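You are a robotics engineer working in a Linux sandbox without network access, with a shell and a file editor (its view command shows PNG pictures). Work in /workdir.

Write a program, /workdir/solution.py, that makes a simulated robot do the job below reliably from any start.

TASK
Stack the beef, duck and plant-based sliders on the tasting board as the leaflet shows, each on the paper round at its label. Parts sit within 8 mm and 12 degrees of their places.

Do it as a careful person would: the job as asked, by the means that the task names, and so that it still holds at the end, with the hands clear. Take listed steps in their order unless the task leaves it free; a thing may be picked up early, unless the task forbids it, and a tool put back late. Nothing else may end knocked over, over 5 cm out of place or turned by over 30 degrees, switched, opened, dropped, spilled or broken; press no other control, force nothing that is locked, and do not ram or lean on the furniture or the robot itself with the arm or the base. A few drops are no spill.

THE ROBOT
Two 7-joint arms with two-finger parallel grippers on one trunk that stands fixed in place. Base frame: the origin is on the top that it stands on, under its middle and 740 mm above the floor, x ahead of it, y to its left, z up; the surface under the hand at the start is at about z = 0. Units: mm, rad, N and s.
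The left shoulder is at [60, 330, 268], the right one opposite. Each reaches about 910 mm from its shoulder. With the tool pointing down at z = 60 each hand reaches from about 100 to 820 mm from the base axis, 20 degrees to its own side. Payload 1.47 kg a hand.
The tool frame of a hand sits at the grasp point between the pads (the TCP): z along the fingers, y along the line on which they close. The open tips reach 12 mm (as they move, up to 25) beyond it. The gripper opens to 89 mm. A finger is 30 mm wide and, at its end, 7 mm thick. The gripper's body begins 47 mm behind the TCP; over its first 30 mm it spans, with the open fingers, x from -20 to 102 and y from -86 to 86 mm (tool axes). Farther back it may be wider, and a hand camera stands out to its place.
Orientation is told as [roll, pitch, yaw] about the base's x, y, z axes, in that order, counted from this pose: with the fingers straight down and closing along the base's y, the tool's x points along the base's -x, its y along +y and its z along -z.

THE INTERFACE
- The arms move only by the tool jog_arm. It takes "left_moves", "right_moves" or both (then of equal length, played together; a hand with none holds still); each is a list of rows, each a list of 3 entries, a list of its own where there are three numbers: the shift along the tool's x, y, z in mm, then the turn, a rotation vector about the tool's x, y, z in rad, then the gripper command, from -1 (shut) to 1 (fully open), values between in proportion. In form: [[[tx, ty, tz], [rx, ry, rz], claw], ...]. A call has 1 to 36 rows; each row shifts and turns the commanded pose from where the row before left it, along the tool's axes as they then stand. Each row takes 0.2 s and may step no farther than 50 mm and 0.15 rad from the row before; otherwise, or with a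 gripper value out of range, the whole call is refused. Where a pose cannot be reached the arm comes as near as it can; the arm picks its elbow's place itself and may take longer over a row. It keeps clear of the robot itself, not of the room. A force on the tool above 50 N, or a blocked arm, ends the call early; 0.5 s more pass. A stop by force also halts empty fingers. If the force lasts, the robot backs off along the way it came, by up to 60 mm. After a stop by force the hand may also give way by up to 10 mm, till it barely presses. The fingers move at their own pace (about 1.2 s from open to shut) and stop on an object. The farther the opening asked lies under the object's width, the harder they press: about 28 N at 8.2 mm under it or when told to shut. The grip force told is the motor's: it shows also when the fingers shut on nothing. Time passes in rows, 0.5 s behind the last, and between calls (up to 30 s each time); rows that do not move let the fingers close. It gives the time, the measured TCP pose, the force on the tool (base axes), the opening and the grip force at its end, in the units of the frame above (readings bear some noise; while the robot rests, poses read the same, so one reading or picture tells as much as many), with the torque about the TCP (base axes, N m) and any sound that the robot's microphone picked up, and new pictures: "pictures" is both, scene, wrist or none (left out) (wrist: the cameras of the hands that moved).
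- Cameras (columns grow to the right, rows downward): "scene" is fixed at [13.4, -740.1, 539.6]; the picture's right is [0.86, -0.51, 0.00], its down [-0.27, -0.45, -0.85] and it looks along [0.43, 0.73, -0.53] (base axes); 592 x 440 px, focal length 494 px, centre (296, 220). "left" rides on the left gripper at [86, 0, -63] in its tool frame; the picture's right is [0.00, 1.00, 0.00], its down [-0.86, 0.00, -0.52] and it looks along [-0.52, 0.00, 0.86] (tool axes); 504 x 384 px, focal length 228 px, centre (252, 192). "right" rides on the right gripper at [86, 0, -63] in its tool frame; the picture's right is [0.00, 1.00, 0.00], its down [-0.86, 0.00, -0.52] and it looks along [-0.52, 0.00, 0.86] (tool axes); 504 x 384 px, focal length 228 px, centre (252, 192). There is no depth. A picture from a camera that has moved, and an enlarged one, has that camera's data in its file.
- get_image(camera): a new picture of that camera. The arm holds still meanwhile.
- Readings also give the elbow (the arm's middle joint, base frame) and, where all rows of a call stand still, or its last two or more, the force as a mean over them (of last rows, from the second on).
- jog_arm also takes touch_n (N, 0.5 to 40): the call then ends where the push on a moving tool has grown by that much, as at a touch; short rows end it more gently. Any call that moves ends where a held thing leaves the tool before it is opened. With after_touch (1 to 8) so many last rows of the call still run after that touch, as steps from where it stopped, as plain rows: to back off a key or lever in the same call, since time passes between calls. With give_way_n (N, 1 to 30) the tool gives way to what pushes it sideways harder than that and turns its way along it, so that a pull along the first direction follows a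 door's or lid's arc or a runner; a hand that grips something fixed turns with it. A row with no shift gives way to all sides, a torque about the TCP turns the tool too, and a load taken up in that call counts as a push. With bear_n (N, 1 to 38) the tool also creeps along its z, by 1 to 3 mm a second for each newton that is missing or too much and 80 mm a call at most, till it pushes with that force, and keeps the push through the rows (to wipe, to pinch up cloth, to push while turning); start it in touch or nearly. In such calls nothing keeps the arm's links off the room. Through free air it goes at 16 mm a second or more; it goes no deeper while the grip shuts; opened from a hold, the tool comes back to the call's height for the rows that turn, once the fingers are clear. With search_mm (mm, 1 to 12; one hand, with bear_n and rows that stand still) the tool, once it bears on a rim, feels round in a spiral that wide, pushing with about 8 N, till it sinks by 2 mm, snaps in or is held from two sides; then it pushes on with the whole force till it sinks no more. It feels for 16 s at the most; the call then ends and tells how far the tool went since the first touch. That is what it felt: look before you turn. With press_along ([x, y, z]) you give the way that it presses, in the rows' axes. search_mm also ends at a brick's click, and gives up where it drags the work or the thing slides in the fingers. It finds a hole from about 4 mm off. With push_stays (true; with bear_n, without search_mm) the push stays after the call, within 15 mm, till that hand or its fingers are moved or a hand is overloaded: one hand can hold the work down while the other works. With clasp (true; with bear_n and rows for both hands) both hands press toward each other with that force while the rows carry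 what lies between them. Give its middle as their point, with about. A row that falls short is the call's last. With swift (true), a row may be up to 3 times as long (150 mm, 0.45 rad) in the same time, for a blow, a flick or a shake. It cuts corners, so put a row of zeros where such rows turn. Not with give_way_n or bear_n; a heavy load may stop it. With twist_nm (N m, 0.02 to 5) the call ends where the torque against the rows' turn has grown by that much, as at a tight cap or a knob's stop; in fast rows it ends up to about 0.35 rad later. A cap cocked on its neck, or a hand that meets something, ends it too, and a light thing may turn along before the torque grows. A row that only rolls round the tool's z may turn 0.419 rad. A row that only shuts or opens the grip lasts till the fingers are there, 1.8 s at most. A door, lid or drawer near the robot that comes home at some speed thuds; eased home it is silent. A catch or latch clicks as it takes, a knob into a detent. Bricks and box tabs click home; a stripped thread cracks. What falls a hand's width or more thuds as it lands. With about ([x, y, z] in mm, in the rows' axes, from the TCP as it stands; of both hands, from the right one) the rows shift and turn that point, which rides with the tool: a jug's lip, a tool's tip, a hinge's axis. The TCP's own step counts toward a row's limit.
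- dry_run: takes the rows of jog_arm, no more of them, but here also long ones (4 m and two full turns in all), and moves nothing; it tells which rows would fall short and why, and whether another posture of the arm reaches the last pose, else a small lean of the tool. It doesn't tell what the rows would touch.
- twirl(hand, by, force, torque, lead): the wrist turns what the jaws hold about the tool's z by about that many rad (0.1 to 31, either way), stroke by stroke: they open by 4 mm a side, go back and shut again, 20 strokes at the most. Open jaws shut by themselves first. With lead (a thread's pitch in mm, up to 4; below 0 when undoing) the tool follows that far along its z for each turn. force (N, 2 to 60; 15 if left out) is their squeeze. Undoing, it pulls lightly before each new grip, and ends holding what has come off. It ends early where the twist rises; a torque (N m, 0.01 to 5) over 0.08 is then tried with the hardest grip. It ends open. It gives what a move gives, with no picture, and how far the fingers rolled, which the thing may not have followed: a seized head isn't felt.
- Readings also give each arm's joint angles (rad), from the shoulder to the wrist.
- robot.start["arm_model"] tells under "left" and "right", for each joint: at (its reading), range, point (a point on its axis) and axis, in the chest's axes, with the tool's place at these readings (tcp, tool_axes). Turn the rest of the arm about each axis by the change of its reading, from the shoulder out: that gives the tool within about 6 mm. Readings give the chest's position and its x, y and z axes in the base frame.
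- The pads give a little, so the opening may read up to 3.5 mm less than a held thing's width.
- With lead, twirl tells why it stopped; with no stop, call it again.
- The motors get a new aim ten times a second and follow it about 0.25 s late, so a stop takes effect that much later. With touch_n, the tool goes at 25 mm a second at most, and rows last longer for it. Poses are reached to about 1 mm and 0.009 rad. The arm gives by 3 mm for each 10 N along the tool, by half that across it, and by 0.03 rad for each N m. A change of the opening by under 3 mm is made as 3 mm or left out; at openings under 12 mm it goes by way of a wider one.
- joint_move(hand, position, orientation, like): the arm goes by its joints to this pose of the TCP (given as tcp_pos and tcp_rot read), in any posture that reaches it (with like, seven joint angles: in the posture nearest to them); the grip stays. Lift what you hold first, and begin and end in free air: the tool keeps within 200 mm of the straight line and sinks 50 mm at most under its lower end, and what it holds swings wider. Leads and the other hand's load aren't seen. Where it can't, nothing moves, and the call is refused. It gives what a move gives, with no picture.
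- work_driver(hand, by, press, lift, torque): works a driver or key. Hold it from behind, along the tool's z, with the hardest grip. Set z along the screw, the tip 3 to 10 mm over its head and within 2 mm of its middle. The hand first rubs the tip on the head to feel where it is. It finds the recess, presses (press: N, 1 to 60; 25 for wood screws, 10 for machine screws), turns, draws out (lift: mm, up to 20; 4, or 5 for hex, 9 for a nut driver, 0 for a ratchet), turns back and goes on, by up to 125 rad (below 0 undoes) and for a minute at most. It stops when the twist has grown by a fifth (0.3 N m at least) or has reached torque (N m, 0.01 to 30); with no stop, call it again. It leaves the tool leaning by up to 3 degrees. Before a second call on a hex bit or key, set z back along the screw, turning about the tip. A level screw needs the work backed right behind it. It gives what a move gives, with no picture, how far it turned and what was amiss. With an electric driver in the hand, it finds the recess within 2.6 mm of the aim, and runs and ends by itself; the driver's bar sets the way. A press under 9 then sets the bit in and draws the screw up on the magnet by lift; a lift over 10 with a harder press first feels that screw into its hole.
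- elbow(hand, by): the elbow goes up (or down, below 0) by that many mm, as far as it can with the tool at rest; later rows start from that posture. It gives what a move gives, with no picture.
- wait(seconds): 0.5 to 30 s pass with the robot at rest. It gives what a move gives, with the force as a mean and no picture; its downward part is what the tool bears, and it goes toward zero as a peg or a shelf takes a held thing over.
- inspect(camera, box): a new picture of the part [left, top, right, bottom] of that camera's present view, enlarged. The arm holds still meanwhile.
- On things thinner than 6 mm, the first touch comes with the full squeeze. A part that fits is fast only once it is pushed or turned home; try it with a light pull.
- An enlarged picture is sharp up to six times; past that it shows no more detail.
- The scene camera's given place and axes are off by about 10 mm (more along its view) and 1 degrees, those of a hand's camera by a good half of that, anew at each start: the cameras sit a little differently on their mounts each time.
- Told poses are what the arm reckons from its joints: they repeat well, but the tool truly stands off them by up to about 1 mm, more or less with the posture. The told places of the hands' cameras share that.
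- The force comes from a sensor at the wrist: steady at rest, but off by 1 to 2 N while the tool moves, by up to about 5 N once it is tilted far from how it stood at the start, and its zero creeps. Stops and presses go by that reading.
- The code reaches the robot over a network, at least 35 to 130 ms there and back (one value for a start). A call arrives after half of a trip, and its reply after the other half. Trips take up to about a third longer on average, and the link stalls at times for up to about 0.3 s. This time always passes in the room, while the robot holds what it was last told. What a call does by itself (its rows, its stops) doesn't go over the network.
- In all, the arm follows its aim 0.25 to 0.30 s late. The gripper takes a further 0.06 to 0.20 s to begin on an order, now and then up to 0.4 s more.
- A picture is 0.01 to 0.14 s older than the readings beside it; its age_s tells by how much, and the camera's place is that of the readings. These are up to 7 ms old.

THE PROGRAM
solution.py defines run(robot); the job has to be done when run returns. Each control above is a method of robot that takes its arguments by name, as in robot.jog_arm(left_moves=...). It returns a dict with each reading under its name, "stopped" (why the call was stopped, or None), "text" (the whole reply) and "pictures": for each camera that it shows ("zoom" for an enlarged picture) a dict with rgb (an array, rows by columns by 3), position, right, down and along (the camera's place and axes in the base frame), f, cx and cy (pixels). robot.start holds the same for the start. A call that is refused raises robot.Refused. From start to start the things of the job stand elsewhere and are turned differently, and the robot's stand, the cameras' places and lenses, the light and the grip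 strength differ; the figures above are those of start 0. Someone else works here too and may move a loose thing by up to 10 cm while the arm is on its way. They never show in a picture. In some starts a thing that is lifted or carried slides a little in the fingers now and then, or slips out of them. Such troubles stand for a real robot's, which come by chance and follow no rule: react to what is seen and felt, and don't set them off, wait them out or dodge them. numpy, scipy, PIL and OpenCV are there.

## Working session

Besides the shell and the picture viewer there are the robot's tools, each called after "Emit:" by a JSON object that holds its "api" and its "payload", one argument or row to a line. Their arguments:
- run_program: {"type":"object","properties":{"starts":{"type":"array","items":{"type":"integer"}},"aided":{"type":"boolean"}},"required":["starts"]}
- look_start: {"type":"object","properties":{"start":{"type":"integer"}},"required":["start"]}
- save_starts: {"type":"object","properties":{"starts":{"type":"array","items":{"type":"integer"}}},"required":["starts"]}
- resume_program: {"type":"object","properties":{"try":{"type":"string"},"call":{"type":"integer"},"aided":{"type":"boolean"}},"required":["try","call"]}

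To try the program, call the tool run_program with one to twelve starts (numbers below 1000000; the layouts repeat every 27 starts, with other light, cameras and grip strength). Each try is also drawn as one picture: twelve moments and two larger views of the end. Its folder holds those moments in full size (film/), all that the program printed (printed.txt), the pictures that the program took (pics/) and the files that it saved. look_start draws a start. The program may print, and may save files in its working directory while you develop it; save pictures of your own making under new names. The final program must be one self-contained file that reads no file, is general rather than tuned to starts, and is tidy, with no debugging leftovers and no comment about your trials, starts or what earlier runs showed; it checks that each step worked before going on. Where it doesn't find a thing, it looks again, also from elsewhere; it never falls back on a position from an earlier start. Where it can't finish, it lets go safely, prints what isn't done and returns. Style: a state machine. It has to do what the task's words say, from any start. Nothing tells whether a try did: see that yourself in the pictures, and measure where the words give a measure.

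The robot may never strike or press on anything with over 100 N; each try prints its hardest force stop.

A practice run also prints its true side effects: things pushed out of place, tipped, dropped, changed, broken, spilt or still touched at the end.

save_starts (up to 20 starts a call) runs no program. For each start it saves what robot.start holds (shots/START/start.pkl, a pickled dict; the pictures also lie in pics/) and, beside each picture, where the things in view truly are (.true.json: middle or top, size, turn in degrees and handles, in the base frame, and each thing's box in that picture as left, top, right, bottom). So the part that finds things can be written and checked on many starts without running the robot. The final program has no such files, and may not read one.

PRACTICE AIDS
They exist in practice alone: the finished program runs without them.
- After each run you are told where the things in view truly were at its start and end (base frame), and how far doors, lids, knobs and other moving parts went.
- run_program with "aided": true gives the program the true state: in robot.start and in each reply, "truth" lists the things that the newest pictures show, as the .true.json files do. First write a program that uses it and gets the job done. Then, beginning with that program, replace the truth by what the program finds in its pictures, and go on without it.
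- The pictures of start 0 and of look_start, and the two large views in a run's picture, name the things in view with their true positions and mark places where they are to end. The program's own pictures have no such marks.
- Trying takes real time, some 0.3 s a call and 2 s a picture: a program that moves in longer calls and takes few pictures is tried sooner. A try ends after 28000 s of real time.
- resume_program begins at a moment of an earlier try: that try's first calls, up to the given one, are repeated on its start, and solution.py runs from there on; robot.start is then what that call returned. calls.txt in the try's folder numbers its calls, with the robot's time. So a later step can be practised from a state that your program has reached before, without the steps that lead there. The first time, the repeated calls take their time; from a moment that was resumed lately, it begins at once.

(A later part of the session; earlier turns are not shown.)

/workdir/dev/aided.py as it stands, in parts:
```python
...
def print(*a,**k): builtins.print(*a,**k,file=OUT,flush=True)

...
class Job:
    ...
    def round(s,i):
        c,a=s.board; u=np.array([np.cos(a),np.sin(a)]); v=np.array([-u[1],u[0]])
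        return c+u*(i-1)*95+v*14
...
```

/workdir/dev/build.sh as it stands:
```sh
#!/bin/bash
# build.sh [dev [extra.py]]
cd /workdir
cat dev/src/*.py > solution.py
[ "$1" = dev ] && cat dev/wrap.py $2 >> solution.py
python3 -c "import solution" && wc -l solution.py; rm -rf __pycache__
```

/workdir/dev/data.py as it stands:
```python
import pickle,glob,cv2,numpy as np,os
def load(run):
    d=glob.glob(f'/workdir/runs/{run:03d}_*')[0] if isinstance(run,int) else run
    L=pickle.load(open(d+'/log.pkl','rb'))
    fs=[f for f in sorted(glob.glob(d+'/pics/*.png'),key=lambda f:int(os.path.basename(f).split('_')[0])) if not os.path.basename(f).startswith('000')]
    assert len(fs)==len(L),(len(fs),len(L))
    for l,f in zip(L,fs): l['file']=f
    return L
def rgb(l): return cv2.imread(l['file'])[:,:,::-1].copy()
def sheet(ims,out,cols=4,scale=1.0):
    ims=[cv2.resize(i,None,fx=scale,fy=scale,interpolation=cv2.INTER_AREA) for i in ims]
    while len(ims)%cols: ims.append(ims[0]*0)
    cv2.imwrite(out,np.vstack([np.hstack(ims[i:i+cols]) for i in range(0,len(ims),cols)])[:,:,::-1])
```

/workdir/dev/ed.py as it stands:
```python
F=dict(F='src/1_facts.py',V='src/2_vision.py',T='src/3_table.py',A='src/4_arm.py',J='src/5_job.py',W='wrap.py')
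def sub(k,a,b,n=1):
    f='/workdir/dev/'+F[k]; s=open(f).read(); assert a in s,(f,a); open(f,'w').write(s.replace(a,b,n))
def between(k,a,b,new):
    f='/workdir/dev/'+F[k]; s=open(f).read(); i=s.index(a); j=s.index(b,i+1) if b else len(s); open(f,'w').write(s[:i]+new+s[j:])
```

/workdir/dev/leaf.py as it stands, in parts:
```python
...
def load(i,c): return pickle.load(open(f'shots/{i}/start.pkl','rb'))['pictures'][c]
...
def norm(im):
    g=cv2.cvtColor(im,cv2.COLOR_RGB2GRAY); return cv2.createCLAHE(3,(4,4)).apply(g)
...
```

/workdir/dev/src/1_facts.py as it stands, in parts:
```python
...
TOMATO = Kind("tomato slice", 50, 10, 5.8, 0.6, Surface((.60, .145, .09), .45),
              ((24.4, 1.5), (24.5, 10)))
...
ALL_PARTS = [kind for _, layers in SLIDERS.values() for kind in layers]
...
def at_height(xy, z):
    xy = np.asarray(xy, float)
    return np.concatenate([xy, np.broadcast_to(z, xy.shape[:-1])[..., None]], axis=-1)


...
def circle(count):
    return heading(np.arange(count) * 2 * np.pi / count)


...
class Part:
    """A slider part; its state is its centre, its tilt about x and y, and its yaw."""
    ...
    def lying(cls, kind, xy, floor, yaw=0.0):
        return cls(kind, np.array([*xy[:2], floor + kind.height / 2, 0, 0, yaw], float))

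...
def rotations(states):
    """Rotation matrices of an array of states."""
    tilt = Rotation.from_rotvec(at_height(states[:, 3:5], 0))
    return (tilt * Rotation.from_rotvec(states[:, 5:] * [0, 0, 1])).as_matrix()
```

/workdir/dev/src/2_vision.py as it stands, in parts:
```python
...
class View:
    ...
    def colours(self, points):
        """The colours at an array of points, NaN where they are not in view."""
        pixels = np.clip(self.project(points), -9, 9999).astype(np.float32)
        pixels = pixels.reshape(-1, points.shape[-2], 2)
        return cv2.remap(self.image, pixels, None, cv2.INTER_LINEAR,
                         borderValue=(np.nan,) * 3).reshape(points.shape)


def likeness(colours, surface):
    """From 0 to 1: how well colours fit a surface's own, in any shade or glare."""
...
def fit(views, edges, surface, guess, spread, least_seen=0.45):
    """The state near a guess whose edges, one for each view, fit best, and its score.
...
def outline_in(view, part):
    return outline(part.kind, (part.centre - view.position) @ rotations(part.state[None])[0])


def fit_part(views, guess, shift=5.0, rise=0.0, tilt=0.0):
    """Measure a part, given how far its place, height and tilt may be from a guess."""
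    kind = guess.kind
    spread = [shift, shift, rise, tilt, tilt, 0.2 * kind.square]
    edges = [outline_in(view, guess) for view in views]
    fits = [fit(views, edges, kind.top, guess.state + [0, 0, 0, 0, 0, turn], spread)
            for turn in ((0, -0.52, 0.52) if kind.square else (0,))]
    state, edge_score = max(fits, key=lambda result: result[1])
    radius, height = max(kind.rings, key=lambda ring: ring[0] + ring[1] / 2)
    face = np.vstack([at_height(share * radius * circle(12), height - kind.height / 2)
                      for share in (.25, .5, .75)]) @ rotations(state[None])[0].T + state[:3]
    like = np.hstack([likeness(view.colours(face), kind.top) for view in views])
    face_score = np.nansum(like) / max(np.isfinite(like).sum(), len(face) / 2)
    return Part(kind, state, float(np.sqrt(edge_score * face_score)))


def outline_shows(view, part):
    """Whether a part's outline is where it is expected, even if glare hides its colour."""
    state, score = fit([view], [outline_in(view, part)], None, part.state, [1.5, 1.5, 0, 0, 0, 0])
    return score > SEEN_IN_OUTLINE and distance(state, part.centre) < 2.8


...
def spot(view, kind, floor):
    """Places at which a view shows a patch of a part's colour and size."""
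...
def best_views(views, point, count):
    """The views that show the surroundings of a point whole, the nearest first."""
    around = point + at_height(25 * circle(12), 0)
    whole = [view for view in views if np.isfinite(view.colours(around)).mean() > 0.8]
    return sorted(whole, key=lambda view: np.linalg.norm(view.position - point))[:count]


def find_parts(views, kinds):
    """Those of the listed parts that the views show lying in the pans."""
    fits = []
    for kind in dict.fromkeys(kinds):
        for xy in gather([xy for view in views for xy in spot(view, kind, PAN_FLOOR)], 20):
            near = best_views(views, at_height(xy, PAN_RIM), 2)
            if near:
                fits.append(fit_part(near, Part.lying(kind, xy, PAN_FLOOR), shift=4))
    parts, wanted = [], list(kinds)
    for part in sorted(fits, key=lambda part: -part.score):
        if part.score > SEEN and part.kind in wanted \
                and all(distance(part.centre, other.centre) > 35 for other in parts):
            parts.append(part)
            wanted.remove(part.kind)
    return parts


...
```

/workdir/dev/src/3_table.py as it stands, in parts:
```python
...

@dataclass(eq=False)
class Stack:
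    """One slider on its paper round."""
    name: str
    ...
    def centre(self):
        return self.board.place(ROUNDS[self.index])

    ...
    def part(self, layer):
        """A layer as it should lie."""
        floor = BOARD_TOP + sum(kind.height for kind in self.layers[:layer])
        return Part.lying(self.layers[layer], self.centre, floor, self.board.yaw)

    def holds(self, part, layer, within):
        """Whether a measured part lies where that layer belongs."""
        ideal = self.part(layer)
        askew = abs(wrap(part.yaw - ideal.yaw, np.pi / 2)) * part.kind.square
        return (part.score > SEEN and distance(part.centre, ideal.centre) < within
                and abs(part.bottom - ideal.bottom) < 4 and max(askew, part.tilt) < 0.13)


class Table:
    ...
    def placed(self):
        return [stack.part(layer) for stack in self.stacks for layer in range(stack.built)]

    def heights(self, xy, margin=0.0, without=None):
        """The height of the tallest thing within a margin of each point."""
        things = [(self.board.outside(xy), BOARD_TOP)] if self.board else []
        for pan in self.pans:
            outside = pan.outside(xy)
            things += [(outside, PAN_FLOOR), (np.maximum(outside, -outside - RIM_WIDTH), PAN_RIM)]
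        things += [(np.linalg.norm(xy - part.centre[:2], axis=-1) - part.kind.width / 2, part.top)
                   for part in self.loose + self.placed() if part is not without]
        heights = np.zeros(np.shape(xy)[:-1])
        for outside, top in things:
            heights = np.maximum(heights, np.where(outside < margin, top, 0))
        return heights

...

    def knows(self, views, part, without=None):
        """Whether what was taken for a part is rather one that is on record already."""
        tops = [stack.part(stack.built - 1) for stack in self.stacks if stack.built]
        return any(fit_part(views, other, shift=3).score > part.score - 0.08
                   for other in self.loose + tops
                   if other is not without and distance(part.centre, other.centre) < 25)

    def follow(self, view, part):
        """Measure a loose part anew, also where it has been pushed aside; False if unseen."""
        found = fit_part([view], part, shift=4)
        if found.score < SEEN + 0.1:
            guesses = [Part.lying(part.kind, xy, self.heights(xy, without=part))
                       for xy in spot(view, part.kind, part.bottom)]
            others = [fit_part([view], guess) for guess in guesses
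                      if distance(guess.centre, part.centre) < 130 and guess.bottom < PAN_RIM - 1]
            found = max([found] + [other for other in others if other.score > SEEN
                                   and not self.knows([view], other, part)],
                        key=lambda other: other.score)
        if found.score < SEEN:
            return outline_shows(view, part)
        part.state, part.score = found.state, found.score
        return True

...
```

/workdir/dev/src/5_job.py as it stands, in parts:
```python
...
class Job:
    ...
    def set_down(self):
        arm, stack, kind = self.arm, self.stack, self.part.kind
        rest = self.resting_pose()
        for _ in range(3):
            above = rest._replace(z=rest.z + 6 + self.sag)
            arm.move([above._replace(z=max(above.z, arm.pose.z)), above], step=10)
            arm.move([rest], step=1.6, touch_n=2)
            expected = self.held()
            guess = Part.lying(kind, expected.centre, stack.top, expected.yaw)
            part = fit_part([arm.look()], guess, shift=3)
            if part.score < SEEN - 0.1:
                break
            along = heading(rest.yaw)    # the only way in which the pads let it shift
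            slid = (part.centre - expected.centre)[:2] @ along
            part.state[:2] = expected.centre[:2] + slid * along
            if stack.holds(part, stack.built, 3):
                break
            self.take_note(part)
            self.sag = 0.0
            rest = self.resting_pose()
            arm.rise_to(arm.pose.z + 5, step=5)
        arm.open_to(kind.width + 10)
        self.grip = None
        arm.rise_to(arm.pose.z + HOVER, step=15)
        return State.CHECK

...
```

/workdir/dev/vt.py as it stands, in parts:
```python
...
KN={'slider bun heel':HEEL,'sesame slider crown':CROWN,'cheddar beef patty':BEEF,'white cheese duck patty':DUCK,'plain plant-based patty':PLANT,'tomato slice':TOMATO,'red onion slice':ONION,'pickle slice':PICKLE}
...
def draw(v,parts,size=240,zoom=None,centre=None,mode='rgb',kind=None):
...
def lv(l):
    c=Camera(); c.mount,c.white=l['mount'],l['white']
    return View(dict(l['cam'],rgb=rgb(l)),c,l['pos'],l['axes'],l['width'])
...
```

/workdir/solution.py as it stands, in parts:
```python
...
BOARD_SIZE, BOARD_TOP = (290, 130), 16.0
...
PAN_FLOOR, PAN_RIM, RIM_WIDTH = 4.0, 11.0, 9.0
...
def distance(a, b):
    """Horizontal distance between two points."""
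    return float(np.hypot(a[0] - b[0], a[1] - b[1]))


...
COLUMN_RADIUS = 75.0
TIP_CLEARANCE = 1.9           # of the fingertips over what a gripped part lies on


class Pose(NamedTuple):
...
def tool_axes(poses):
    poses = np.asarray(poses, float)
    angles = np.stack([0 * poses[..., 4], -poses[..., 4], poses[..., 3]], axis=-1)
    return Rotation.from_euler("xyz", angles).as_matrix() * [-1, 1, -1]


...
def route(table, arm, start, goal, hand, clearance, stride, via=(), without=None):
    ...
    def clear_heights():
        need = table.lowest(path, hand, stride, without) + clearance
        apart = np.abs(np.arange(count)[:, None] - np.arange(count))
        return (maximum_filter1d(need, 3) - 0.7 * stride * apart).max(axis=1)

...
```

```bash
cd /workdir/runs/027_start140; ls pics/*.png | sed -n 18,36p | tr '\n' ' '; python3 - <<'E'
import glob,cv2,numpy as np,json,os
fs=sorted([f for f in glob.glob('pics/*.png') if not os.path.basename(f).startswith('000')],key=lambda f:int(os.path.basename(f).split('_')[0]))
ims=[]
for f in fs[21:33]:
    im=cv2.imread(f); j=json.load(open(f[:-4]+'.json'))
    im=np.clip((im/255.)**0.7*300,0,255).astype(np.uint8)
    cv2.putText(im,os.path.basename(f)[:-4]+' '+str(np.round(j['position']).astype(int).tolist()),(5,20),0,0.6,(0,255,255),2); ims.append(cv2.resize(im,None,fx=.8,fy=.8))
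cv2.imwrite('/workdir/view/p140.png',np.vstack([np.hstack(ims[i:i+4]) for i in range(0,12,4)]))
E
```

```text
pics/050_left.png pics/052_left.png pics/061_left.png pics/063_left.png pics/073_left.png pics/076_left.png pics/079_left.png pics/083_left.png pics/092_left.png pics/094_left.png pics/104_left.png pics/107_left.png pics/110_left.png pics/112_left.png pics/115_left.png pics/118_left.png pics/121_left.png pics/128_left.png pics/130_left.png 
```

View /workdir/view/p140.png

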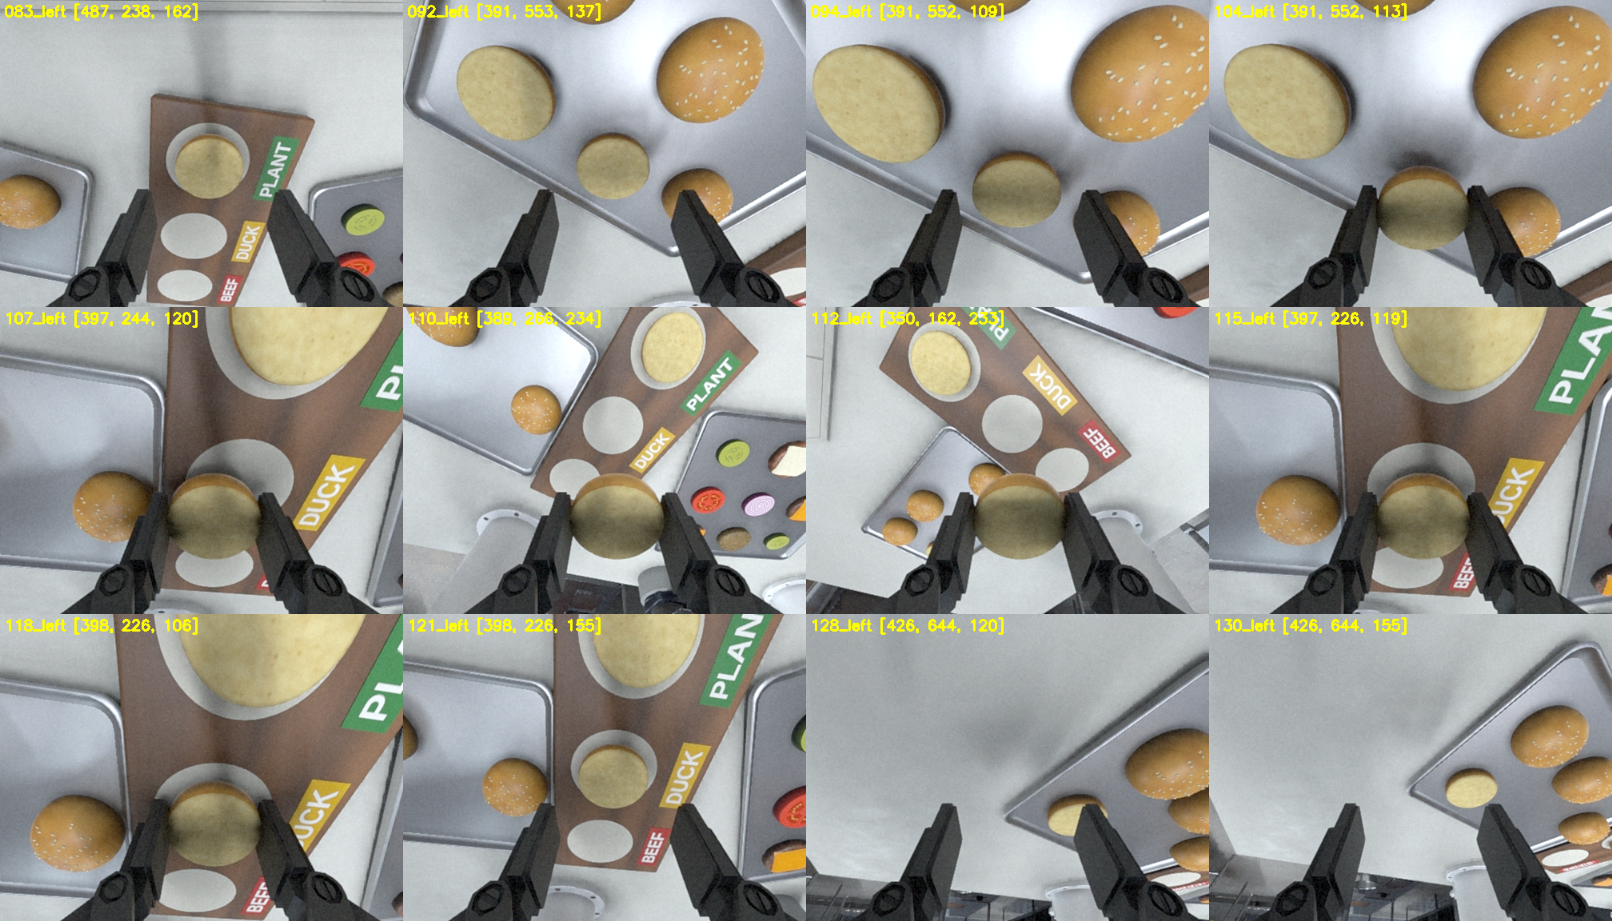

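```bash
cd /workdir/dev; cat > t8.py <<'E'
import pickle,glob,numpy as np
# parts that turn up at a new place without having been handled
for run in sorted(glob.glob('/workdir/runs/0*')):
    try: L=pickle.load(open(run+'/log.pkl','rb'))
    except Exception: continue
    if not L or not isinstance(L[0],dict) or not L[0].get('truth'): continue
    n=int(run.split('/')[-1][:3])
    if n in (21,25) or n<13: continue
    known={}; out=[]; board=None
    for i,l in enumerate(L):
        for t in l['truth'] or []:
            c=np.array(t['centre']); k=known.setdefault(t['name'],[])
            if i<16 and n>13 or i<8:
                if all(np.linalg.norm(c-o)>6 for o in k): k.append(c)
                continue
            if any(np.linalg.norm(c-o)<6 for o in k): continue
            inhand=np.linalg.norm((c-l['pos'])[:2])<22 and abs(c[2]-l['pos'][2])<32
            if not inhand and k: out.append('%s#%s %s(%s) %s d%.0f'%(l['tag'][:5],l.get('n',i),t['name'][:14],str(l.get('kind'))[:6],c.astype(int).tolist(),min(np.linalg.norm(c-o) for o in k)))
            k.append(c)
    if out: print(run[14:],' ; '.join(out[:4]),len(out))
E
python3 t8.py | cut -c1-330
```

```text
013_start2 pre#30 tomato slice(tomato) [299, -251, 9] d35 1
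013_start21 pre#18 sesame slider (heel) [230, 480, 18] d66 1
013_start25 pre#42 cheddar beef p(chedda) [215, -254, 10] d34 ; pre#43 cheddar beef p(chedda) [236, -256, 10] d21 ; over#80 red onion slic(onion) [302, -95, 5] d234 ; place#100 sesame slider (crown) [367, -5, 69] d10 4
013_start4 place#23 slider bun hee(heel) [185, -203, 24] d30 ; pre#78 red onion slic(onion) [297, -541, 9] d53 ; pre#79 red onion slic(onion) [303, -541, 9] d6 3
013_start5 lost#60 tomato slice(tomato) [384, 97, 14] d144 ; pre#106 sesame slider (crown) [368, 557, 18] d53 ; pre#107 sesame slider (crown) [336, 545, 18] d34 3
013_start9 lost#74 red onion slic(onion) [277, -288, 9] d11 1
015_start0 carry#184 cheddar beef p(chedda) [251, 37, 22] d234 ; check#320 tomato slice(tomato) [340, 88, 50] d6 ; appro#386 pickle slice(pickle) [341, -172, 9] d76 3
016_start16 check#213 cheddar beef p(chedda) [357, 142, 48] d6 1
016_start21 carry#58 slider bun hee(bun he) [362, 179, 24] d339 ; check#300 cheddar beef p(chedda) [392, 312, 48] d6 2
019_start21 carry#97 slider bun hee(bun he) [384, 215, 24] d95 ; check#212 slider bun hee(bun he) [396, 315, 24] d8 2
020_start1 appro#197 red onion slic(chedda) [396, -378, 9] d90 1
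020_start6 appro#184 tomato slice(tomato) [229, -174, 9] d60 1
024_start15 appro#72 slider bun hee(bun he) [333, 367, 12] d31 1
```

```bash
cd /workdir/dev; cat > /tmp/e5.py <<'E'
import sys; sys.path.insert(0,'/workdir/dev')
from ed import *
between('T','    def heights','    def knows','''    def heights(self, xy, margin=0.0, without=None, drift=0.0):
        """The height of the tallest thing within a margin of each point.

        Loose parts count as far as they may have drifted from where they were seen.
        """
        things = [(self.board.outside(xy), BOARD_TOP)] if self.board else []
        for pan in self.pans:
            outside = pan.outside(xy)
            things += [(outside, PAN_FLOOR), (np.maximum(outside, -outside - RIM_WIDTH), PAN_RIM)]
        for parts, extra in ((self.loose, drift), (self.placed(), 0)):
            things += [(np.linalg.norm(xy - part.centre[:2], axis=-1) - part.kind.width / 2 - extra,
                        part.top) for part in parts if part is not without]
        heights = np.zeros(np.shape(xy)[:-1])
        for outside, top in things:
            heights = np.maximum(heights, np.where(outside < margin, top, 0))
        return heights

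    def lowest(self, poses, hand, margin, without=None, drift=0.0):
        """For each pose, the height of the TCP at which the hand would touch something."""
        offsets = hand @ tool_axes(poses).transpose(0, 2, 1)
        below = self.heights(poses[:, None, :2] + offsets[..., :2], margin, without, drift)
        return (below - offsets[..., 2]).max(axis=1)

''')
sub('A','table.lowest(path, hand, stride, without) + clearance','table.lowest(path, hand, stride, without, DRIFT) + clearance')
sub('A','''TIP_CLEARANCE = 1.9           # of the fingertips over what a gripped part lies on
''','''TIP_CLEARANCE = 1.9           # of the fingertips over what a gripped part lies on
DRIFT = 100.0                 # how far someone may have moved a loose part since it was seen
''')
sub('T','''if distance(guess.centre, part.centre) < 130 and guess.bottom < PAN_RIM - 1]''','''if distance(guess.centre, part.centre) < DRIFT + 30
                      and guess.bottom < PAN_RIM - 1]''')
sub('A','''DRIFT = 100.0                 # how far someone may have moved a loose part since it was seen
''','')
sub('T','''
@dataclass(eq=False)
class Stack:''','''
DRIFT = 100.0    # how far someone may have moved a loose part since it was seen


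@dataclass(eq=False)
class Stack:''')
E
python3 /tmp/e5.py; cat >> wrap.py <<'E'
E
./build.sh dev; awk 'length>100 && FNR<1445{print FNR": "length}' ../solution.py; head -12 src/3_table.py
```

```text
1540 solution.py


# ---------------------------------------------------------- what is on the table

DRIFT = 100.0    # how far someone may have moved a loose part since it was seen


@dataclass(eq=False)
class Stack:
    """One slider on its paper round."""
    name: str
    board: Slab
```

Emit:
{"api": "run_program", "payload": {
  "starts": [140,132,142],
  "aided": true
}}

```text
start 140: the program ran to its end; ended at 700 s after 518 calls; force stops 0; side effects: none; picture: runs/028_start140/film.png
truly, at the start (base frame, mm): tasting board middle [308.0, 238.0, 8.0], turned -8.0 degrees; slider bun heel middle [339.0, 606.0, 12.0], turned -111.0 degrees; cheddar beef patty middle [163.0, 30.0, 10.0], turned -77.0 degrees; cheddar beef patty middle [284.0, -117.0, 10.0], turned -77.0 degrees; pickle slice middle [201.0, -136.0, 9.0], turned -77.0 degrees; sesame slider crown middle [418.0, 576.0, 18.0], turned -111.0 degrees; slider bun heel middle [309.0, 527.0, 12.0], turned -111.0 degrees; white cheese duck patty middle [348.0, -15.0, 11.0], turned -77.0 degrees; tomato slice middle [246.0, 49.0, 9.0], turned -77.0 degrees; red onion slice middle [265.0, -34.0, 9.0], turned -77.0 degrees; sesame slider crown middle [388.0, 496.0, 18.0], turned -111.0 degrees; slider bun heel middle [278.0, 447.0, 12.0], turned -111.0 degrees; tomato slice middle [367.0, -97.0, 9.0], turned -77.0 degrees; plain plant-based patty middle [182.0, -53.0, 11.0], turned -77.0 degrees; pickle slice middle [329.0, 68.0, 9.0], turned -77.0 degrees; sesame slider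 crown middle [357.0, 417.0, 18.0], turned -111.0 degrees
truly, at the end (base frame, mm): tasting board middle [308.0, 238.0, 8.0], turned -8.0 degrees; slider bun heel middle [217.0, 264.0, 24.0], turned -141.0 degrees; cheddar beef patty middle [216.0, 265.0, 37.0], turned 172.0 degrees; cheddar beef patty middle [216.0, 265.0, 48.0], turned -98.0 degrees; pickle slice middle [214.0, 265.0, 58.0], turned -110.0 degrees; sesame slider crown middle [212.0, 264.0, 77.0], turned 141.0 degrees; slider bun heel middle [310.0, 252.0, 24.0], turned -136.0 degrees; white cheese duck patty middle [310.0, 252.0, 38.0], turned -7.0 degrees; tomato slice middle [404.0, 238.0, 37.0], turned -76.0 degrees; red onion slice middle [310.0, 251.0, 59.0], turned -71.0 degrees; sesame slider crown middle [310.0, 251.0, 78.0], turned -129.0 degrees; slider bun heel middle [404.0, 239.0, 24.0], turned -135.0 degrees; tomato slice middle [309.0, 250.0, 50.0], turned -57.0 degrees; plain plant-based patty middle [404.0, 238.0, 49.0], turned -75.0 degrees; sesame slider crown middle [404.0, 238.0, 79.0], turned -93.0 degrees; shallow bun pan middle [348.0, 511.0, 6.0], turned -111.0 degrees
The beef slider is stacked.
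The duck slider is stacked.
The plant slider is stacked.
t=700 calls=518 cpu=23 unseen 1 carry(plant1 #141) search(plant1 #151) search(duck2 #290)

start 132: the program ran to its end; ended at 569 s after 440 calls; force stops 0; side effects: none; picture: runs/028_start132/film.png
truly, at the start (base frame, mm): tasting board middle [259.0, -9.0, 8.0], turned -90.0 degrees; slider bun heel middle [235.0, 438.0, 12.0], turned -75.0 degrees; cheddar beef patty middle [187.0, -274.0, 10.0], turned -77.0 degrees; cheddar beef patty middle [307.0, -421.0, 10.0], turned -77.0 degrees; pickle slice middle [225.0, -440.0, 9.0], turned -77.0 degrees; sesame slider crown middle [317.0, 459.0, 18.0], turned -75.0 degrees; slider bun heel middle [256.0, 355.0, 12.0], turned -75.0 degrees; white cheese duck patty middle [372.0, -319.0, 11.0], turned -77.0 degrees; tomato slice middle [270.0, -255.0, 9.0], turned -77.0 degrees; red onion slice middle [289.0, -338.0, 9.0], turned -77.0 degrees; sesame slider crown middle [338.0, 377.0, 18.0], turned -75.0 degrees; slider bun heel middle [278.0, 273.0, 12.0], turned -75.0 degrees; tomato slice middle [390.0, -402.0, 9.0], turned -77.0 degrees; plain plant-based patty middle [206.0, -357.0, 11.0], turned -77.0 degrees; pickle slice middle [353.0, -236.0, 9.0], turned -77.0 degrees; sesame slider crown middle [360.0, 295.0, 18.0], turned -75.0 degrees
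truly, at the end (base frame, mm): tasting board middle [259.0, -9.0, 8.0], turned -90.0 degrees; slider bun heel middle [272.0, 85.0, 24.0], turned -87.0 degrees; cheddar beef patty middle [273.0, 85.0, 37.0], turned 2.0 degrees; cheddar beef patty middle [273.0, 85.0, 48.0], turned -1.0 degrees; sesame slider crown middle [274.0, 85.0, 77.0], turned -148.0 degrees; slider bun heel middle [274.0, -9.0, 24.0], turned -105.0 degrees; white cheese duck patty middle [272.0, -9.0, 38.0], turned -91.0 degrees; tomato slice middle [270.0, -105.0, 37.0], turned -89.0 degrees; red onion slice middle [273.0, -10.0, 59.0], turned -47.0 degrees; sesame slider crown middle [272.0, -11.0, 78.0], turned -112.0 degrees; slider bun heel middle [272.0, -104.0, 24.0], turned -99.0 degrees; tomato slice middle [272.0, -10.0, 50.0], turned -42.0 degrees; plain plant-based patty middle [272.0, -104.0, 49.0], turned -46.0 degrees; pickle slice middle [272.0, 84.0, 58.0], turned -53.0 degrees; sesame slider crown middle [272.0, -104.0, 79.0], turned -99.0 degrees; shallow bun pan middle [297.0, 366.0, 6.0], turned -75.0 degrees
The beef slider is stacked.
The duck slider is stacked.
The plant slider is stacked.
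t=568 calls=440 cpu=19

start 142: the program ran to its end; ended at 662 s after 484 calls; force stops 0; side effects: none; picture: runs/028_start142/film.png
truly, at the start (base frame, mm): tasting board middle [275.0, -22.0, 8.0], turned 28.0 degrees; slider bun heel middle [339.0, 392.0, 12.0], turned -86.0 degrees; cheddar beef patty middle [239.0, -239.0, 10.0], turned -99.0 degrees; cheddar beef patty middle [297.0, -420.0, 10.0], turned -99.0 degrees; pickle slice middle [213.0, -408.0, 9.0], turned -99.0 degrees; sesame slider crown middle [423.0, 398.0, 18.0], turned -86.0 degrees; slider bun heel middle [345.0, 307.0, 12.0], turned -86.0 degrees; white cheese duck patty middle [394.0, -349.0, 11.0], turned -99.0 degrees; tomato slice middle [323.0, -252.0, 9.0], turned -99.0 degrees; red onion slice middle [310.0, -336.0, 9.0], turned -99.0 degrees; sesame slider crown middle [430.0, 314.0, 18.0], turned -86.0 degrees; slider bun heel middle [352.0, 222.0, 12.0], turned -86.0 degrees; tomato slice middle [381.0, -433.0, 9.0], turned -99.0 degrees; plain plant-based patty middle [226.0, -324.0, 11.0], turned -99.0 degrees; pickle slice middle [407.0, -265.0, 9.0], turned -99.0 degrees; sesame slider crown middle [437.0, 229.0, 18.0], turned -86.0 degrees
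truly, at the end (base frame, mm): tasting board middle [275.0, -22.0, 8.0], turned 28.0 degrees; slider bun heel middle [269.0, -9.0, 24.0], turned -97.0 degrees; cheddar beef patty middle [185.0, -53.0, 37.0], turned -153.0 degrees; cheddar beef patty middle [185.0, -52.0, 48.0], turned -63.0 degrees; pickle slice middle [185.0, -55.0, 58.0], turned -52.0 degrees; sesame slider crown middle [269.0, -10.0, 78.0], turned 143.0 degrees; slider bun heel middle [183.0, -54.0, 24.0], turned -116.0 degrees; white cheese duck patty middle [268.0, -10.0, 38.0], turned -62.0 degrees; tomato slice middle [352.0, 34.0, 37.0], turned -92.0 degrees; red onion slice middle [268.0, -11.0, 59.0], turned -69.0 degrees; sesame slider crown middle [184.0, -53.0, 77.0], turned -44.0 degrees; slider bun heel middle [353.0, 34.0, 24.0], turned -146.0 degrees; tomato slice middle [268.0, -10.0, 50.0], turned -110.0 degrees; plain plant-based patty middle [352.0, 34.0, 49.0], turned -74.0 degrees; pickle slice middle [352.0, 34.0, 60.0], turned -109.0 degrees; sesame slider crown middle [352.0, 35.0, 79.0], turned -19.0 degrees
The beef slider is stacked.
The duck slider is stacked.
The plant slider is stacked.
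t=662 calls=484 cpu=27 carry(duck2 #246) search(duck2 #256)
```

```bash
cd /workdir/dev; python3 t8.py | grep 028 | cut -c1-300; grep 'parts \[' /workdir/runs/028_start140/out.txt | cut -c1-700; n=$(grep -n "== approach.*('beef', 4)" /workdir/runs/028_start140/out.txt | head -1 | cut -d: -f1); sed -n "$n,\$p" /workdir/runs/028_start140/out.txt | grep -v wait | sed -E 's/ j \[[^]]*\]//; s/ +/ /g' | cut -c1-150 | head -60
```

```text
028_start140 carry#136 tomato slice(tomato) [398, 131, 5] d173 1
028_start142 appro#148 pickle slice(duck p) [322, -240, 9] d89 ; carry#241 tomato slice(tomato) [341, -281, 9] d34 2
   parts [('bun he', [278.0, 446.0], 0.81), ('chedda', [164.0, 30.0], 0.8), ('bun cr', [358.0, 416.0], 0.77), ('plant-', [183.0, -53.0], 0.76), ('bun cr', [388.0, 497.0], 0.76), ('bun he', [309.0, 526.0], 0.75), ('bun cr', [419.0, 576.0], 0.75), ('chedda', [285.0, -117.0], 0.73), ('bun he', [339.0, 604.0], 0.73), ('duck p', [348.0, -15.0], 0.69), ('pickle', [203.0, -136.0], 0.66), ('pickle', [329.0, 68.0], 0.58), ('onion ', [265.0, -32.0], 0.57), ('tomato', [368.0, -97.0], 0.49)] [array([-6.6,  0.4, 10. ,  1. ,  0.1, -0.4]), array([ 1.9, -2.3,  2.6,  1.2,  0.7,  1.1])] Slab(centre=array([308.1, 237.8]), yaw=np.float64(6.143129775688731), size=(290, 130)) [Slab(centre=array([348.1, 510. ]), y
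== approach t=643 ('beef', 4) bun crown
 #480 jog_a l1 [309.6 251.6 137.7] rot [0.0, 0.01, 2.93] w 73.6 ff 0.0 F [ 0. 0.6 -0.3] 
 #481 jog_a l1 [309.6 251.6 137.7] rot [0.0, 0.01, 2.93] w 67.5 ff 0.2 F [ 0. 0.4 -0.2] 
 #482 jog_a l22 [420.6 573. 76.3] rot [-0.0, -0.21, -1.05] w 67.5 ff 0.0 F [ 0.3 0.3 -0.5] 
 #483 look 128
 fit bun crown [418.3 575.1 18. ] tilt 0 yaw 0 score 0.77 moved [-0.6 0.5 0. ] err [ 0.3 -0.9 0. ] ttilt 0
 #484 jog_a l2 [418.9 573.2 59.9] rot [0.0, -0.21, -1.05] w 67.5 ff 0.1 F [ 0. 0.4 -0.1] 
 #485 look 129
 fit bun crown [418.3 575. 18. ] tilt 0 yaw 0 score 0.75 moved [-0.1 -0.1 0. ] err [ 0.3 -1. 0. ] ttilt 0
== grasp t=653 ('beef', 4) bun crown
 plan [68.0, 5.24, 0.21, 3.35, 0.21]
 #486 jog_a l17 [419.8 573. 26.1] rot [-0.0, -0.21, -1.05] w 67.5 ff 0.3 F [-0.3 0.3 0.5] stopped in row 17 (left hand): the force on the tool changed
 #487 jog_a l2 [418.7 572.3 30.7] rot [-0.0, -0.21, -1.04] w 67.5 ff 0.1 F [ 0.2 0.4 -0.3] 
 #488 jog_a l1 [418.8 572.4 31.1] rot [-0.0, -0.21, -1.04] w 54.4 ff 4.1 F [0.2 0.4 0.3] 
 GRIP grasp bun_crown 3.3 54.4 4.8
 #492 jog_a l3 [418.7 573.1 51.3] rot [0.01, -0.21, -1.04] w 54.1 ff 4.9 F [ 0.2 0.8 -0.7] 
 #493 look 130
 fit bun crown [418.1 573.9 36.4] tilt 0 yaw -0 score 0.67 moved [-0.1 -1.8 -1.8] err [ 1.1 -2.1 -1.6] ttilt 1
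== carry t=664 ('beef', 4) bun crown
 #494 jog_a l26 [213.4 265.5 105.8] rot [-0.0, -0.22, -2.93] w 54.1 ff 4.7 F [ 0.1 0.6 -0.3] 
 #495 look 131
 fit bun crown [215.4 265.5 91. ] tilt 0 yaw -18 score 0.70 moved [-0.6 0.4 -1.7] err [-1.6 -0.5 -2. ] ttilt 0
 board [-0.2 0.7] yaw 0.2 score 0.26
== set_down t=670 ('beef', 4) bun crown
 #496 jog_a l2 [213.7 265.2 98.4] rot [-0.0, -0.21, -2.93] w 54.1 ff 4.3 F [ 0. 0.4 -0.5] 
 #497 jog_a l6 [213. 264.8 90.1] rot [0.0, -0.21, -2.93] w 54.4 ff 4.5 F [0.2 0.2 0.1] 
 #498 look 132
 fit bun crown [219.5 266.4 77. ] tilt 0 yaw -18 score 0.63 moved [3.8 2. 0. ] err [3.5 1.4 0. ] ttilt 0
 #499 jog_a l2 [212.8 265.2 94.2] rot [0.0, -0.21, -2.93] w 54.1 ff 5.3 F [ 0.4 0.3 -0.6] 
 #500 jog_a l2 [209.9 264.4 96.3] rot [-0.0, -0.21, -2.93] w 54.1 ff 4.9 F [ 0.1 0.4 -0.6] 
 #501 jog_a l4 [209.1 263.7 90.1] rot [0.0, -0.21, -2.93] w 54.1 ff 5.3 F [ 0. 0.9 -0.2] 
 #502 look 133
 fit bun crown [215.2 264.8 77. ] tilt 0 yaw -19 score 0.62 moved [-0.6 0.6 0. ] err [3.2 0.8 0. ] ttilt 0
 #503 jog_a l1 [209. 263.8 90.1] rot [0.0, -0.21, -2.93] w 65.6 ff 0.1 F [0.3 0.8 0. ] 
 #504 jog_a l4 [208.8 264. 140.3] rot [-0.0, -0.21, -2.93] w 65.6 ff 0.1 F [ 0.1 0.4 -0.6] 
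== check t=680 ('beef', 4) bun crown
 #505 look 134
 fit bun crown [213. 264.6 77. ] tilt 0 yaw -8 score 0.74 moved [-3. -0.4 0. ] err [1. 0.6 0. ] ttilt 0
== choose t=680 None None
== review t=680 None None
 #506 jog_a l5 [254.3 249. 165.7] rot [0.0, -0.0, -2.74] w 65.6 ff 0.1 F [ 0.1 0.3 -0.1] 
 #507 look 135
 #508 jog_a l16 [254. 249.3 165.2] rot [0.0, -0.0, 1.95] w 65.6 ff 0.1 F [ 0. 0.5 -0.4] 
 #509 look 136
 board [ 0.1 -0.5] yaw 0.0 score 0.37
 fit bun crown [211.4 264. 74.2] tilt 2 yaw -8 score 0.74 moved [-4.6 -1. -2.8] err [-0.6 -0. -2.8] ttilt 0
 #510 jog_a l4 [310. 251.9 167.4] rot [-0.0, 0.0, 2.04] w 65.6 ff 0.1 F [ 0. 0.5 -0.3] 
 #511 look 137
 #512 jog_a l16 [310.5 251. 168. ] rot [-0.0, -0.0, -2.64] w 65.6 ff 0.1 F [ 0.1 0.4 -0.5] 
 #513 look 138
 board [0. 0.1] yaw 0.1 score 0.34
 fit bun crown [311.2 251.3 77. ] tilt 5 yaw -8 score 0.74 moved [ 1.1 -0.4 -1. ] err [ 1.2 0.3 -1. ] ttilt 0
 #514 jog_a l5 [404. 238.7 167.7] rot [0.0, 0.0, -2.61] w 65.6 ff 0.0 F [ 0.2 0.7 -0.2] 
 #515 look 139
 #516 jog_a l16 [403.6 238.7 167.9] rot [-0.0, -0.0, 2.08] w 65.6 ff 0.1 F [ 0.3 0.2 -0.2] 
 #517 look 140
 board [ 0.3 -0.4] yaw 0.2 score 0.41
 fit bun crown [405. 237.8 77.6] tilt 4 yaw -8 score 0.76 moved [ 0.8 -0.6 -1.4] err [ 1. -0.2 -1.4] ttilt 0
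 #518 jog_a l13 [308.8 644.1 259.7] rot [0.0, -0.0, 2.6] w 65.6 ff 0.0 F [ 0.5 0.4 -0.6] 
```

```bash
cd /workdir/dev; grep -h 'fit tomato\|measured\|stray' /workdir/runs/028_start140/out.txt | sed -E 's/ +/ /g' | cut -c1-120 | head -30; cat > t9.py <<'E'
from vt import *
L=load('/workdir/runs/028_start140'); cal={l['side']:(l['mount'],l['white']) for l in L[16:]}
ims=[]
for l in L[:16]: l['mount'],l['white']=cal[l['side']]
V=[lv(l) for l in L[:16]]
for xy in ((246,49),(367,-97)):
    p=Part.lying(TOMATO,xy,4)
    for v in best_views(V,p.centre,3):
        f=fit_part([v],p,3); print(xy,v.position,round(f.score,2),np.nanmean(v.colours(p.centre+at_height(10*circle(12),5)),axis=0).round(2).tolist(),len(spot(v,TOMATO,4)))
        ims+=[draw(v,[(f,(0,255,0))],200),draw(v,[(f,(0,255,0))],200,mode='like')]
print(cal)
sheet(ims,'/workdir/view/t9.png',6)
E
python3 t9.py
```

```text
 fit tomato slice [368. -97.2 9. ] tilt 0 yaw 0 score 0.76 moved [ 0.3 -0.2 0. ] err [ 1. -0.2 0. ] ttilt 0
 fit tomato slice [368.6 -96.6 9. ] tilt 0 yaw 0 score 0.75 moved [0.6 0.6 0. ] err [1.6 0.4 0. ] ttilt 0
 fit tomato slice [366.2 -97.3 26.4] tilt 0 yaw -0 score 0.72 moved [-2.3 -0.7 -2.4] err [-0.8 -0.3 -1.6] ttilt 0
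 fit tomato slice [393.6 148.7 44.9] tilt 0 yaw 9 score 0.13 moved [0.2 1.2 3.8] err [-4.4 17.7 39.9] ttilt 0
 stray tomato slice [247.1 49.4 9. ] tilt 0 score 0.76 err [1.1 0.4 0. ] ttilt 0
 stray tomato slice [397.3 131.3 5. ] tilt 0 score 0.51 err [-0.7 0.3 0. ] ttilt 0
 stray tomato slice [397.3 131.3 5. ] tilt 0 score 0.51 err [-0.7 0.3 0. ] ttilt 0
 measured [246.2 49. 9. ] tilt 0 score 0.73 err [ 0.2 -0. 0. ] ttilt 0
 fit tomato slice [246.1 49.7 9. ] tilt 0 yaw 0 score 0.77 moved [-0.1 0.8 0. ] err [0.1 0.7 0. ] ttilt 0
 fit tomato slice [246.4 49.8 9. ] tilt 0 yaw 0 score 0.76 moved [0.3 0.1 0. ] err [0.4 0.8 0. ] ttilt 0
 fit tomato slice [245.7 47.8 25.2] tilt 0 yaw 0 score 0.68 moved [-0.8 -1.8 -3.5] err [-0.3 -1.2 -2.8] ttilt 0
 fit tomato slice [402.3 236.7 50.1] tilt 0 yaw 1 score 0.74 moved [-1.2 -2.6 -4.7] err [-0.7 -2.3 -2.9] ttilt 0
 fit tomato slice [402.9 239.8 37. ] tilt 0 yaw 0 score 0.70 moved [-1.6 1.9 0. ] err [-1.1 2.8 0. ] ttilt 0
 fit tomato slice [404.4 236.9 37. ] tilt 0 yaw -8 score 0.76 moved [ 0.3 -1.5 0. ] err [ 0.4 -0.1 0. ] ttilt 0
 fit tomato slice [404. 237.7 35.9] tilt 1 yaw -8 score 0.57 moved [-0.2 -0.8 -1.1] err [-0. 0.7 -1.1] ttilt 0
 stray tomato slice [397.2 131.6 5. ] tilt 0 score 0.68 err [-0.8 0.6 0. ] ttilt 0
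 stray tomato slice [397.2 131.6 5. ] tilt 0 score 0.68 err [-0.8 0.6 0. ] ttilt 0
 stray tomato slice [397.2 131.6 5. ] tilt 0 score 0.68 err [-0.8 0.6 0. ] ttilt 0
 measured [398.1 131. 5. ] tilt 0 score 0.70 err [ 0.1 -0. 0. ] ttilt 0
 fit tomato slice [397.2 130.7 5. ] tilt 0 yaw 0 score 0.77 moved [-0.9 -0.3 0. ] err [-0.8 -0.3 0. ] ttilt 0
 fit tomato slice [397.1 131.7 5. ] tilt 0 yaw 0 score 0.68 moved [-0.1 1.1 0. ] err [-0.9 0.7 0. ] ttilt 0
 fit tomato slice [394.9 128.5 20.6] tilt 0 yaw -0 score 0.70 moved [-2.4 -3.7 -3.5] err [-2.1 -2.5 -3.4] ttilt 2
 fit tomato slice [307.1 248.2 66.8] tilt 0 yaw 6 score 0.72 moved [-3. -3.4 -4.1] err [-1.9 -1.8 -4.2] ttilt 2
 fit tomato slice [312.1 250.3 50. ] tilt 0 yaw 6 score 0.70 moved [ 2.4 -0.9 0. ] err [3.1 0.3 0. ] ttilt 0
 fit tomato slice [309.8 251.1 50. ] tilt 0 yaw -8 score 0.72 moved [-0.2 -0.6 0. ] err [0.8 1.1 0. ] ttilt 0
(246, 49) [306.5  30.1 305.8] 0.05 [1.3700000047683716, 1.2000000476837158, 1.2799999713897705] 1
(246, 49) [299.5 166.3 310.7] 0.77 [0.7799999713897705, 0.23999999463558197, 0.15000000596046448] 2
(246, 49) [323.  349.3 185.2] 0.74 [0.8899999856948853, 0.25999999046325684, 0.15000000596046448] 2
(367, -97) [ 306.2 -161.3  304.5] 0.21 [1.0700000524520874, 0.8399999737739563, 0.8899999856948853] 2
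(367, -97) [301.9 -23.2 311. ] 0.78 [0.9200000166893005, 0.25999999046325684, 0.15000000596046448] 1
(367, -97) [299.5 166.3 310.7] 0.77 [0.8299999833106995, 0.23000000417232513, 0.10999999940395355] 2
{'left': (array([-6.6,  0.4, 10. ,  0. ,  0. , -0. ]), array([156.1, 160. , 157. ])), 'right': (array([ 1.9, -2.3,  2.6,  0. ,  0. ,  0. ]), array([144.2, 140.2, 131.7]))}
```

View /workdir/view/t9.png

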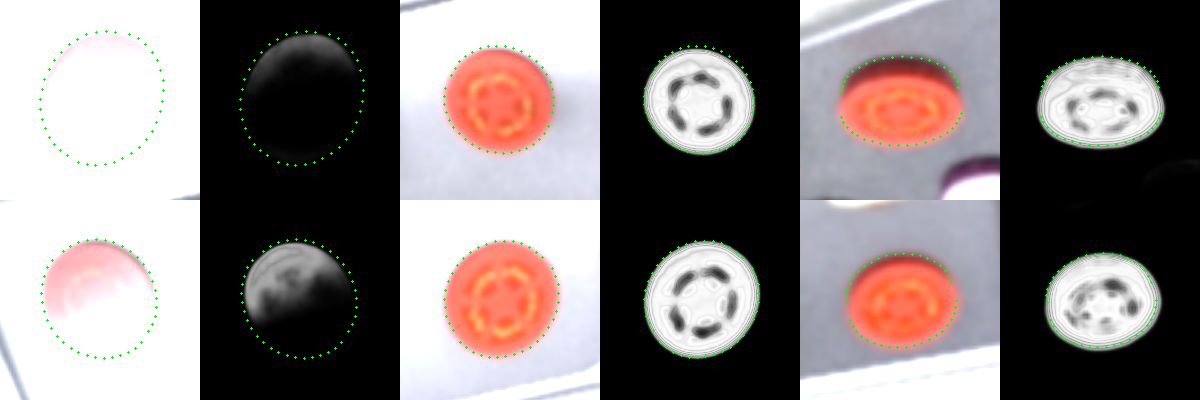

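```bash
cd /workdir/dev; cat > /tmp/e6.py <<'E'
import sys; sys.path.insert(0,'/workdir/dev')
from ed import *
between('V','def fit_part','def outline_shows','''def face_score(views, part):
    """From 0 to 1: how well the colours on a part's top fit its kind."""
    kind = part.kind
    radius, height = max(kind.rings, key=lambda ring: ring[0] + ring[1] / 2)
    face = np.vstack([at_height(share * radius * circle(12), height - kind.height / 2)
                      for share in (.25, .5, .75)]) @ rotations(part.state[None])[0].T + part.centre
    like = np.hstack([likeness(view.colours(face), kind.top) for view in views])
    return np.nansum(like) / max(np.isfinite(like).sum(), len(face) / 2)


def fit_part(views, guess, shift=5.0, rise=0.0, tilt=0.0):
    """Measure a part, given how far its place, height and tilt may be from a guess.

    Of three views or more, those are left out in which glare hides the part.
    """
    kind = guess.kind
    shown = [face_score([view], guess) for view in views]
    if len(views) > 2:
        views = [view for view, score in zip(views, shown) if score >= np.median(shown) / 2]
    spread = [shift, shift, rise, tilt, tilt, 0.2 * kind.square]
    edges = [outline_in(view, guess) for view in views]
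    fits = [fit(views, edges, kind.top, guess.state + [0, 0, 0, 0, 0, turn], spread)
            for turn in ((0, -0.52, 0.52) if kind.square else (0,))]
    state, edge_score = max(fits, key=lambda result: result[1])
    return Part(kind, state, float(np.sqrt(edge_score * face_score(views, Part(kind, state)))))


''')
sub('V','''    shown = [face_score([view], guess) for view in views]
    if len(views) > 2:
''','''    if len(views) > 2:
        shown = [face_score([view], guess) for view in views]
''')
sub('V','near = best_views(views, at_height(xy, PAN_RIM), 2)','near = best_views(views, at_height(xy, PAN_RIM), 3)')
sub('J','''            part.state[:2] = expected.centre[:2] + slid * along
            if stack.holds(part, stack.built, 3):
''','''            part.state[:2] = expected.centre[:2] + 0.7 * slid * along    # one view is not exact
            if stack.holds(part, stack.built, 2.4):
''')
E
python3 /tmp/e6.py; cat > t10.py <<'E'
from vt import *
import sys
runs=[r for r in sorted(glob.glob('/workdir/runs/0[2-9]*')) if os.path.exists(r+'/log.pkl') and r[14:17] not in('022','023')][int(sys.argv[1])::2]
for run in runs:
    L=load(run); cal={l['side']:(l['mount'],l['white']) for l in L[16:]}
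    if len(cal)<2: continue
    for l in L[:16]: l['mount'],l['white']=cal[l['side']]
    V=[lv(l) for l in L[:16]]; T=[t for l in L[:16] for t in l['truth'] if t['name'] in KN]
    t0=time.process_time(); P=find_parts(V,ALL_PARTS*2)
    e=[min(distance(t['centre'],p.centre) for t in T if KN[t['name']] is p.kind) for p in P]
    good=[p for p,x in zip(P,e) if x<6]
    print(run[14:],len(good),'min %.2f %s'%min((p.score,p.kind.name[:6]) for p in good),'maxerr %.1f'%max(x for x in e if x<6),'false',[(p.kind.name[:6],p.centre[:2].round().tolist(),round(p.score,2)) for p,x in zip(P,e) if x>=6],'%.0fs'%(time.process_time()-t0))
E
(python3 t10.py 0 > /tmp/a & python3 t10.py 1 > /tmp/b; wait); cat /tmp/a /tmp/b | sort
```

```text
020_start1 15 min 0.70 bun cr maxerr 3.8 false [('onion ', [-54.0, -166.0], 0.48), ('duck p', [-54.0, -82.0], 0.45)] 6s
020_start2 15 min 0.69 tomato maxerr 1.9 false [('onion ', [-20.0, 9.0], 0.49)] 6s
020_start3 15 min 0.73 bun cr maxerr 2.6 false [] 6s
020_start4 15 min 0.75 bun cr maxerr 1.7 false [] 7s
020_start6 15 min 0.72 bun he maxerr 2.8 false [] 6s
020_start7 15 min 0.71 plant- maxerr 2.5 false [] 6s
020_start8 15 min 0.67 pickle maxerr 2.4 false [('onion ', [-33.0, -50.0], 0.47)] 7s
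020_start9 15 min 0.67 bun cr maxerr 2.2 false [] 6s
021_start10 15 min 0.65 bun cr maxerr 3.4 false [('bun cr', [318.0, 296.0], 0.52)] 6s
021_start11 15 min 0.60 bun cr maxerr 2.6 false [] 6s
021_start12 15 min 0.65 onion  maxerr 1.9 false [] 6s
021_start13 15 min 0.72 bun cr maxerr 3.3 false [] 6s
024_start14 15 min 0.73 tomato maxerr 2.3 false [] 6s
024_start15 15 min 0.72 tomato maxerr 2.4 false [] 6s
024_start17 15 min 0.75 bun cr maxerr 2.6 false [('duck p', [410.0, 870.0], 0.52)] 6s
025_start12 15 min 0.65 onion  maxerr 2.4 false [] 5s
025_start18 15 min 0.73 bun cr maxerr 2.4 false [] 7s
025_start19 15 min 0.77 bun cr maxerr 1.4 false [('onion ', [-26.0, 4.0], 0.51)] 7s
025_start20 15 min 0.72 tomato maxerr 1.6 false [('duck p', [404.0, 869.0], 0.54)] 6s
026_start22 15 min 0.68 bun cr maxerr 3.1 false [] 6s
028_start132 15 min 0.71 bun cr maxerr 1.8 false [] 5s
028_start140 15 min 0.64 onion  maxerr 2.4 false [] 5s
028_start142 15 min 0.74 bun he maxerr 2.3 false [('duck p', [406.0, 855.0], 0.49)] 5s
```

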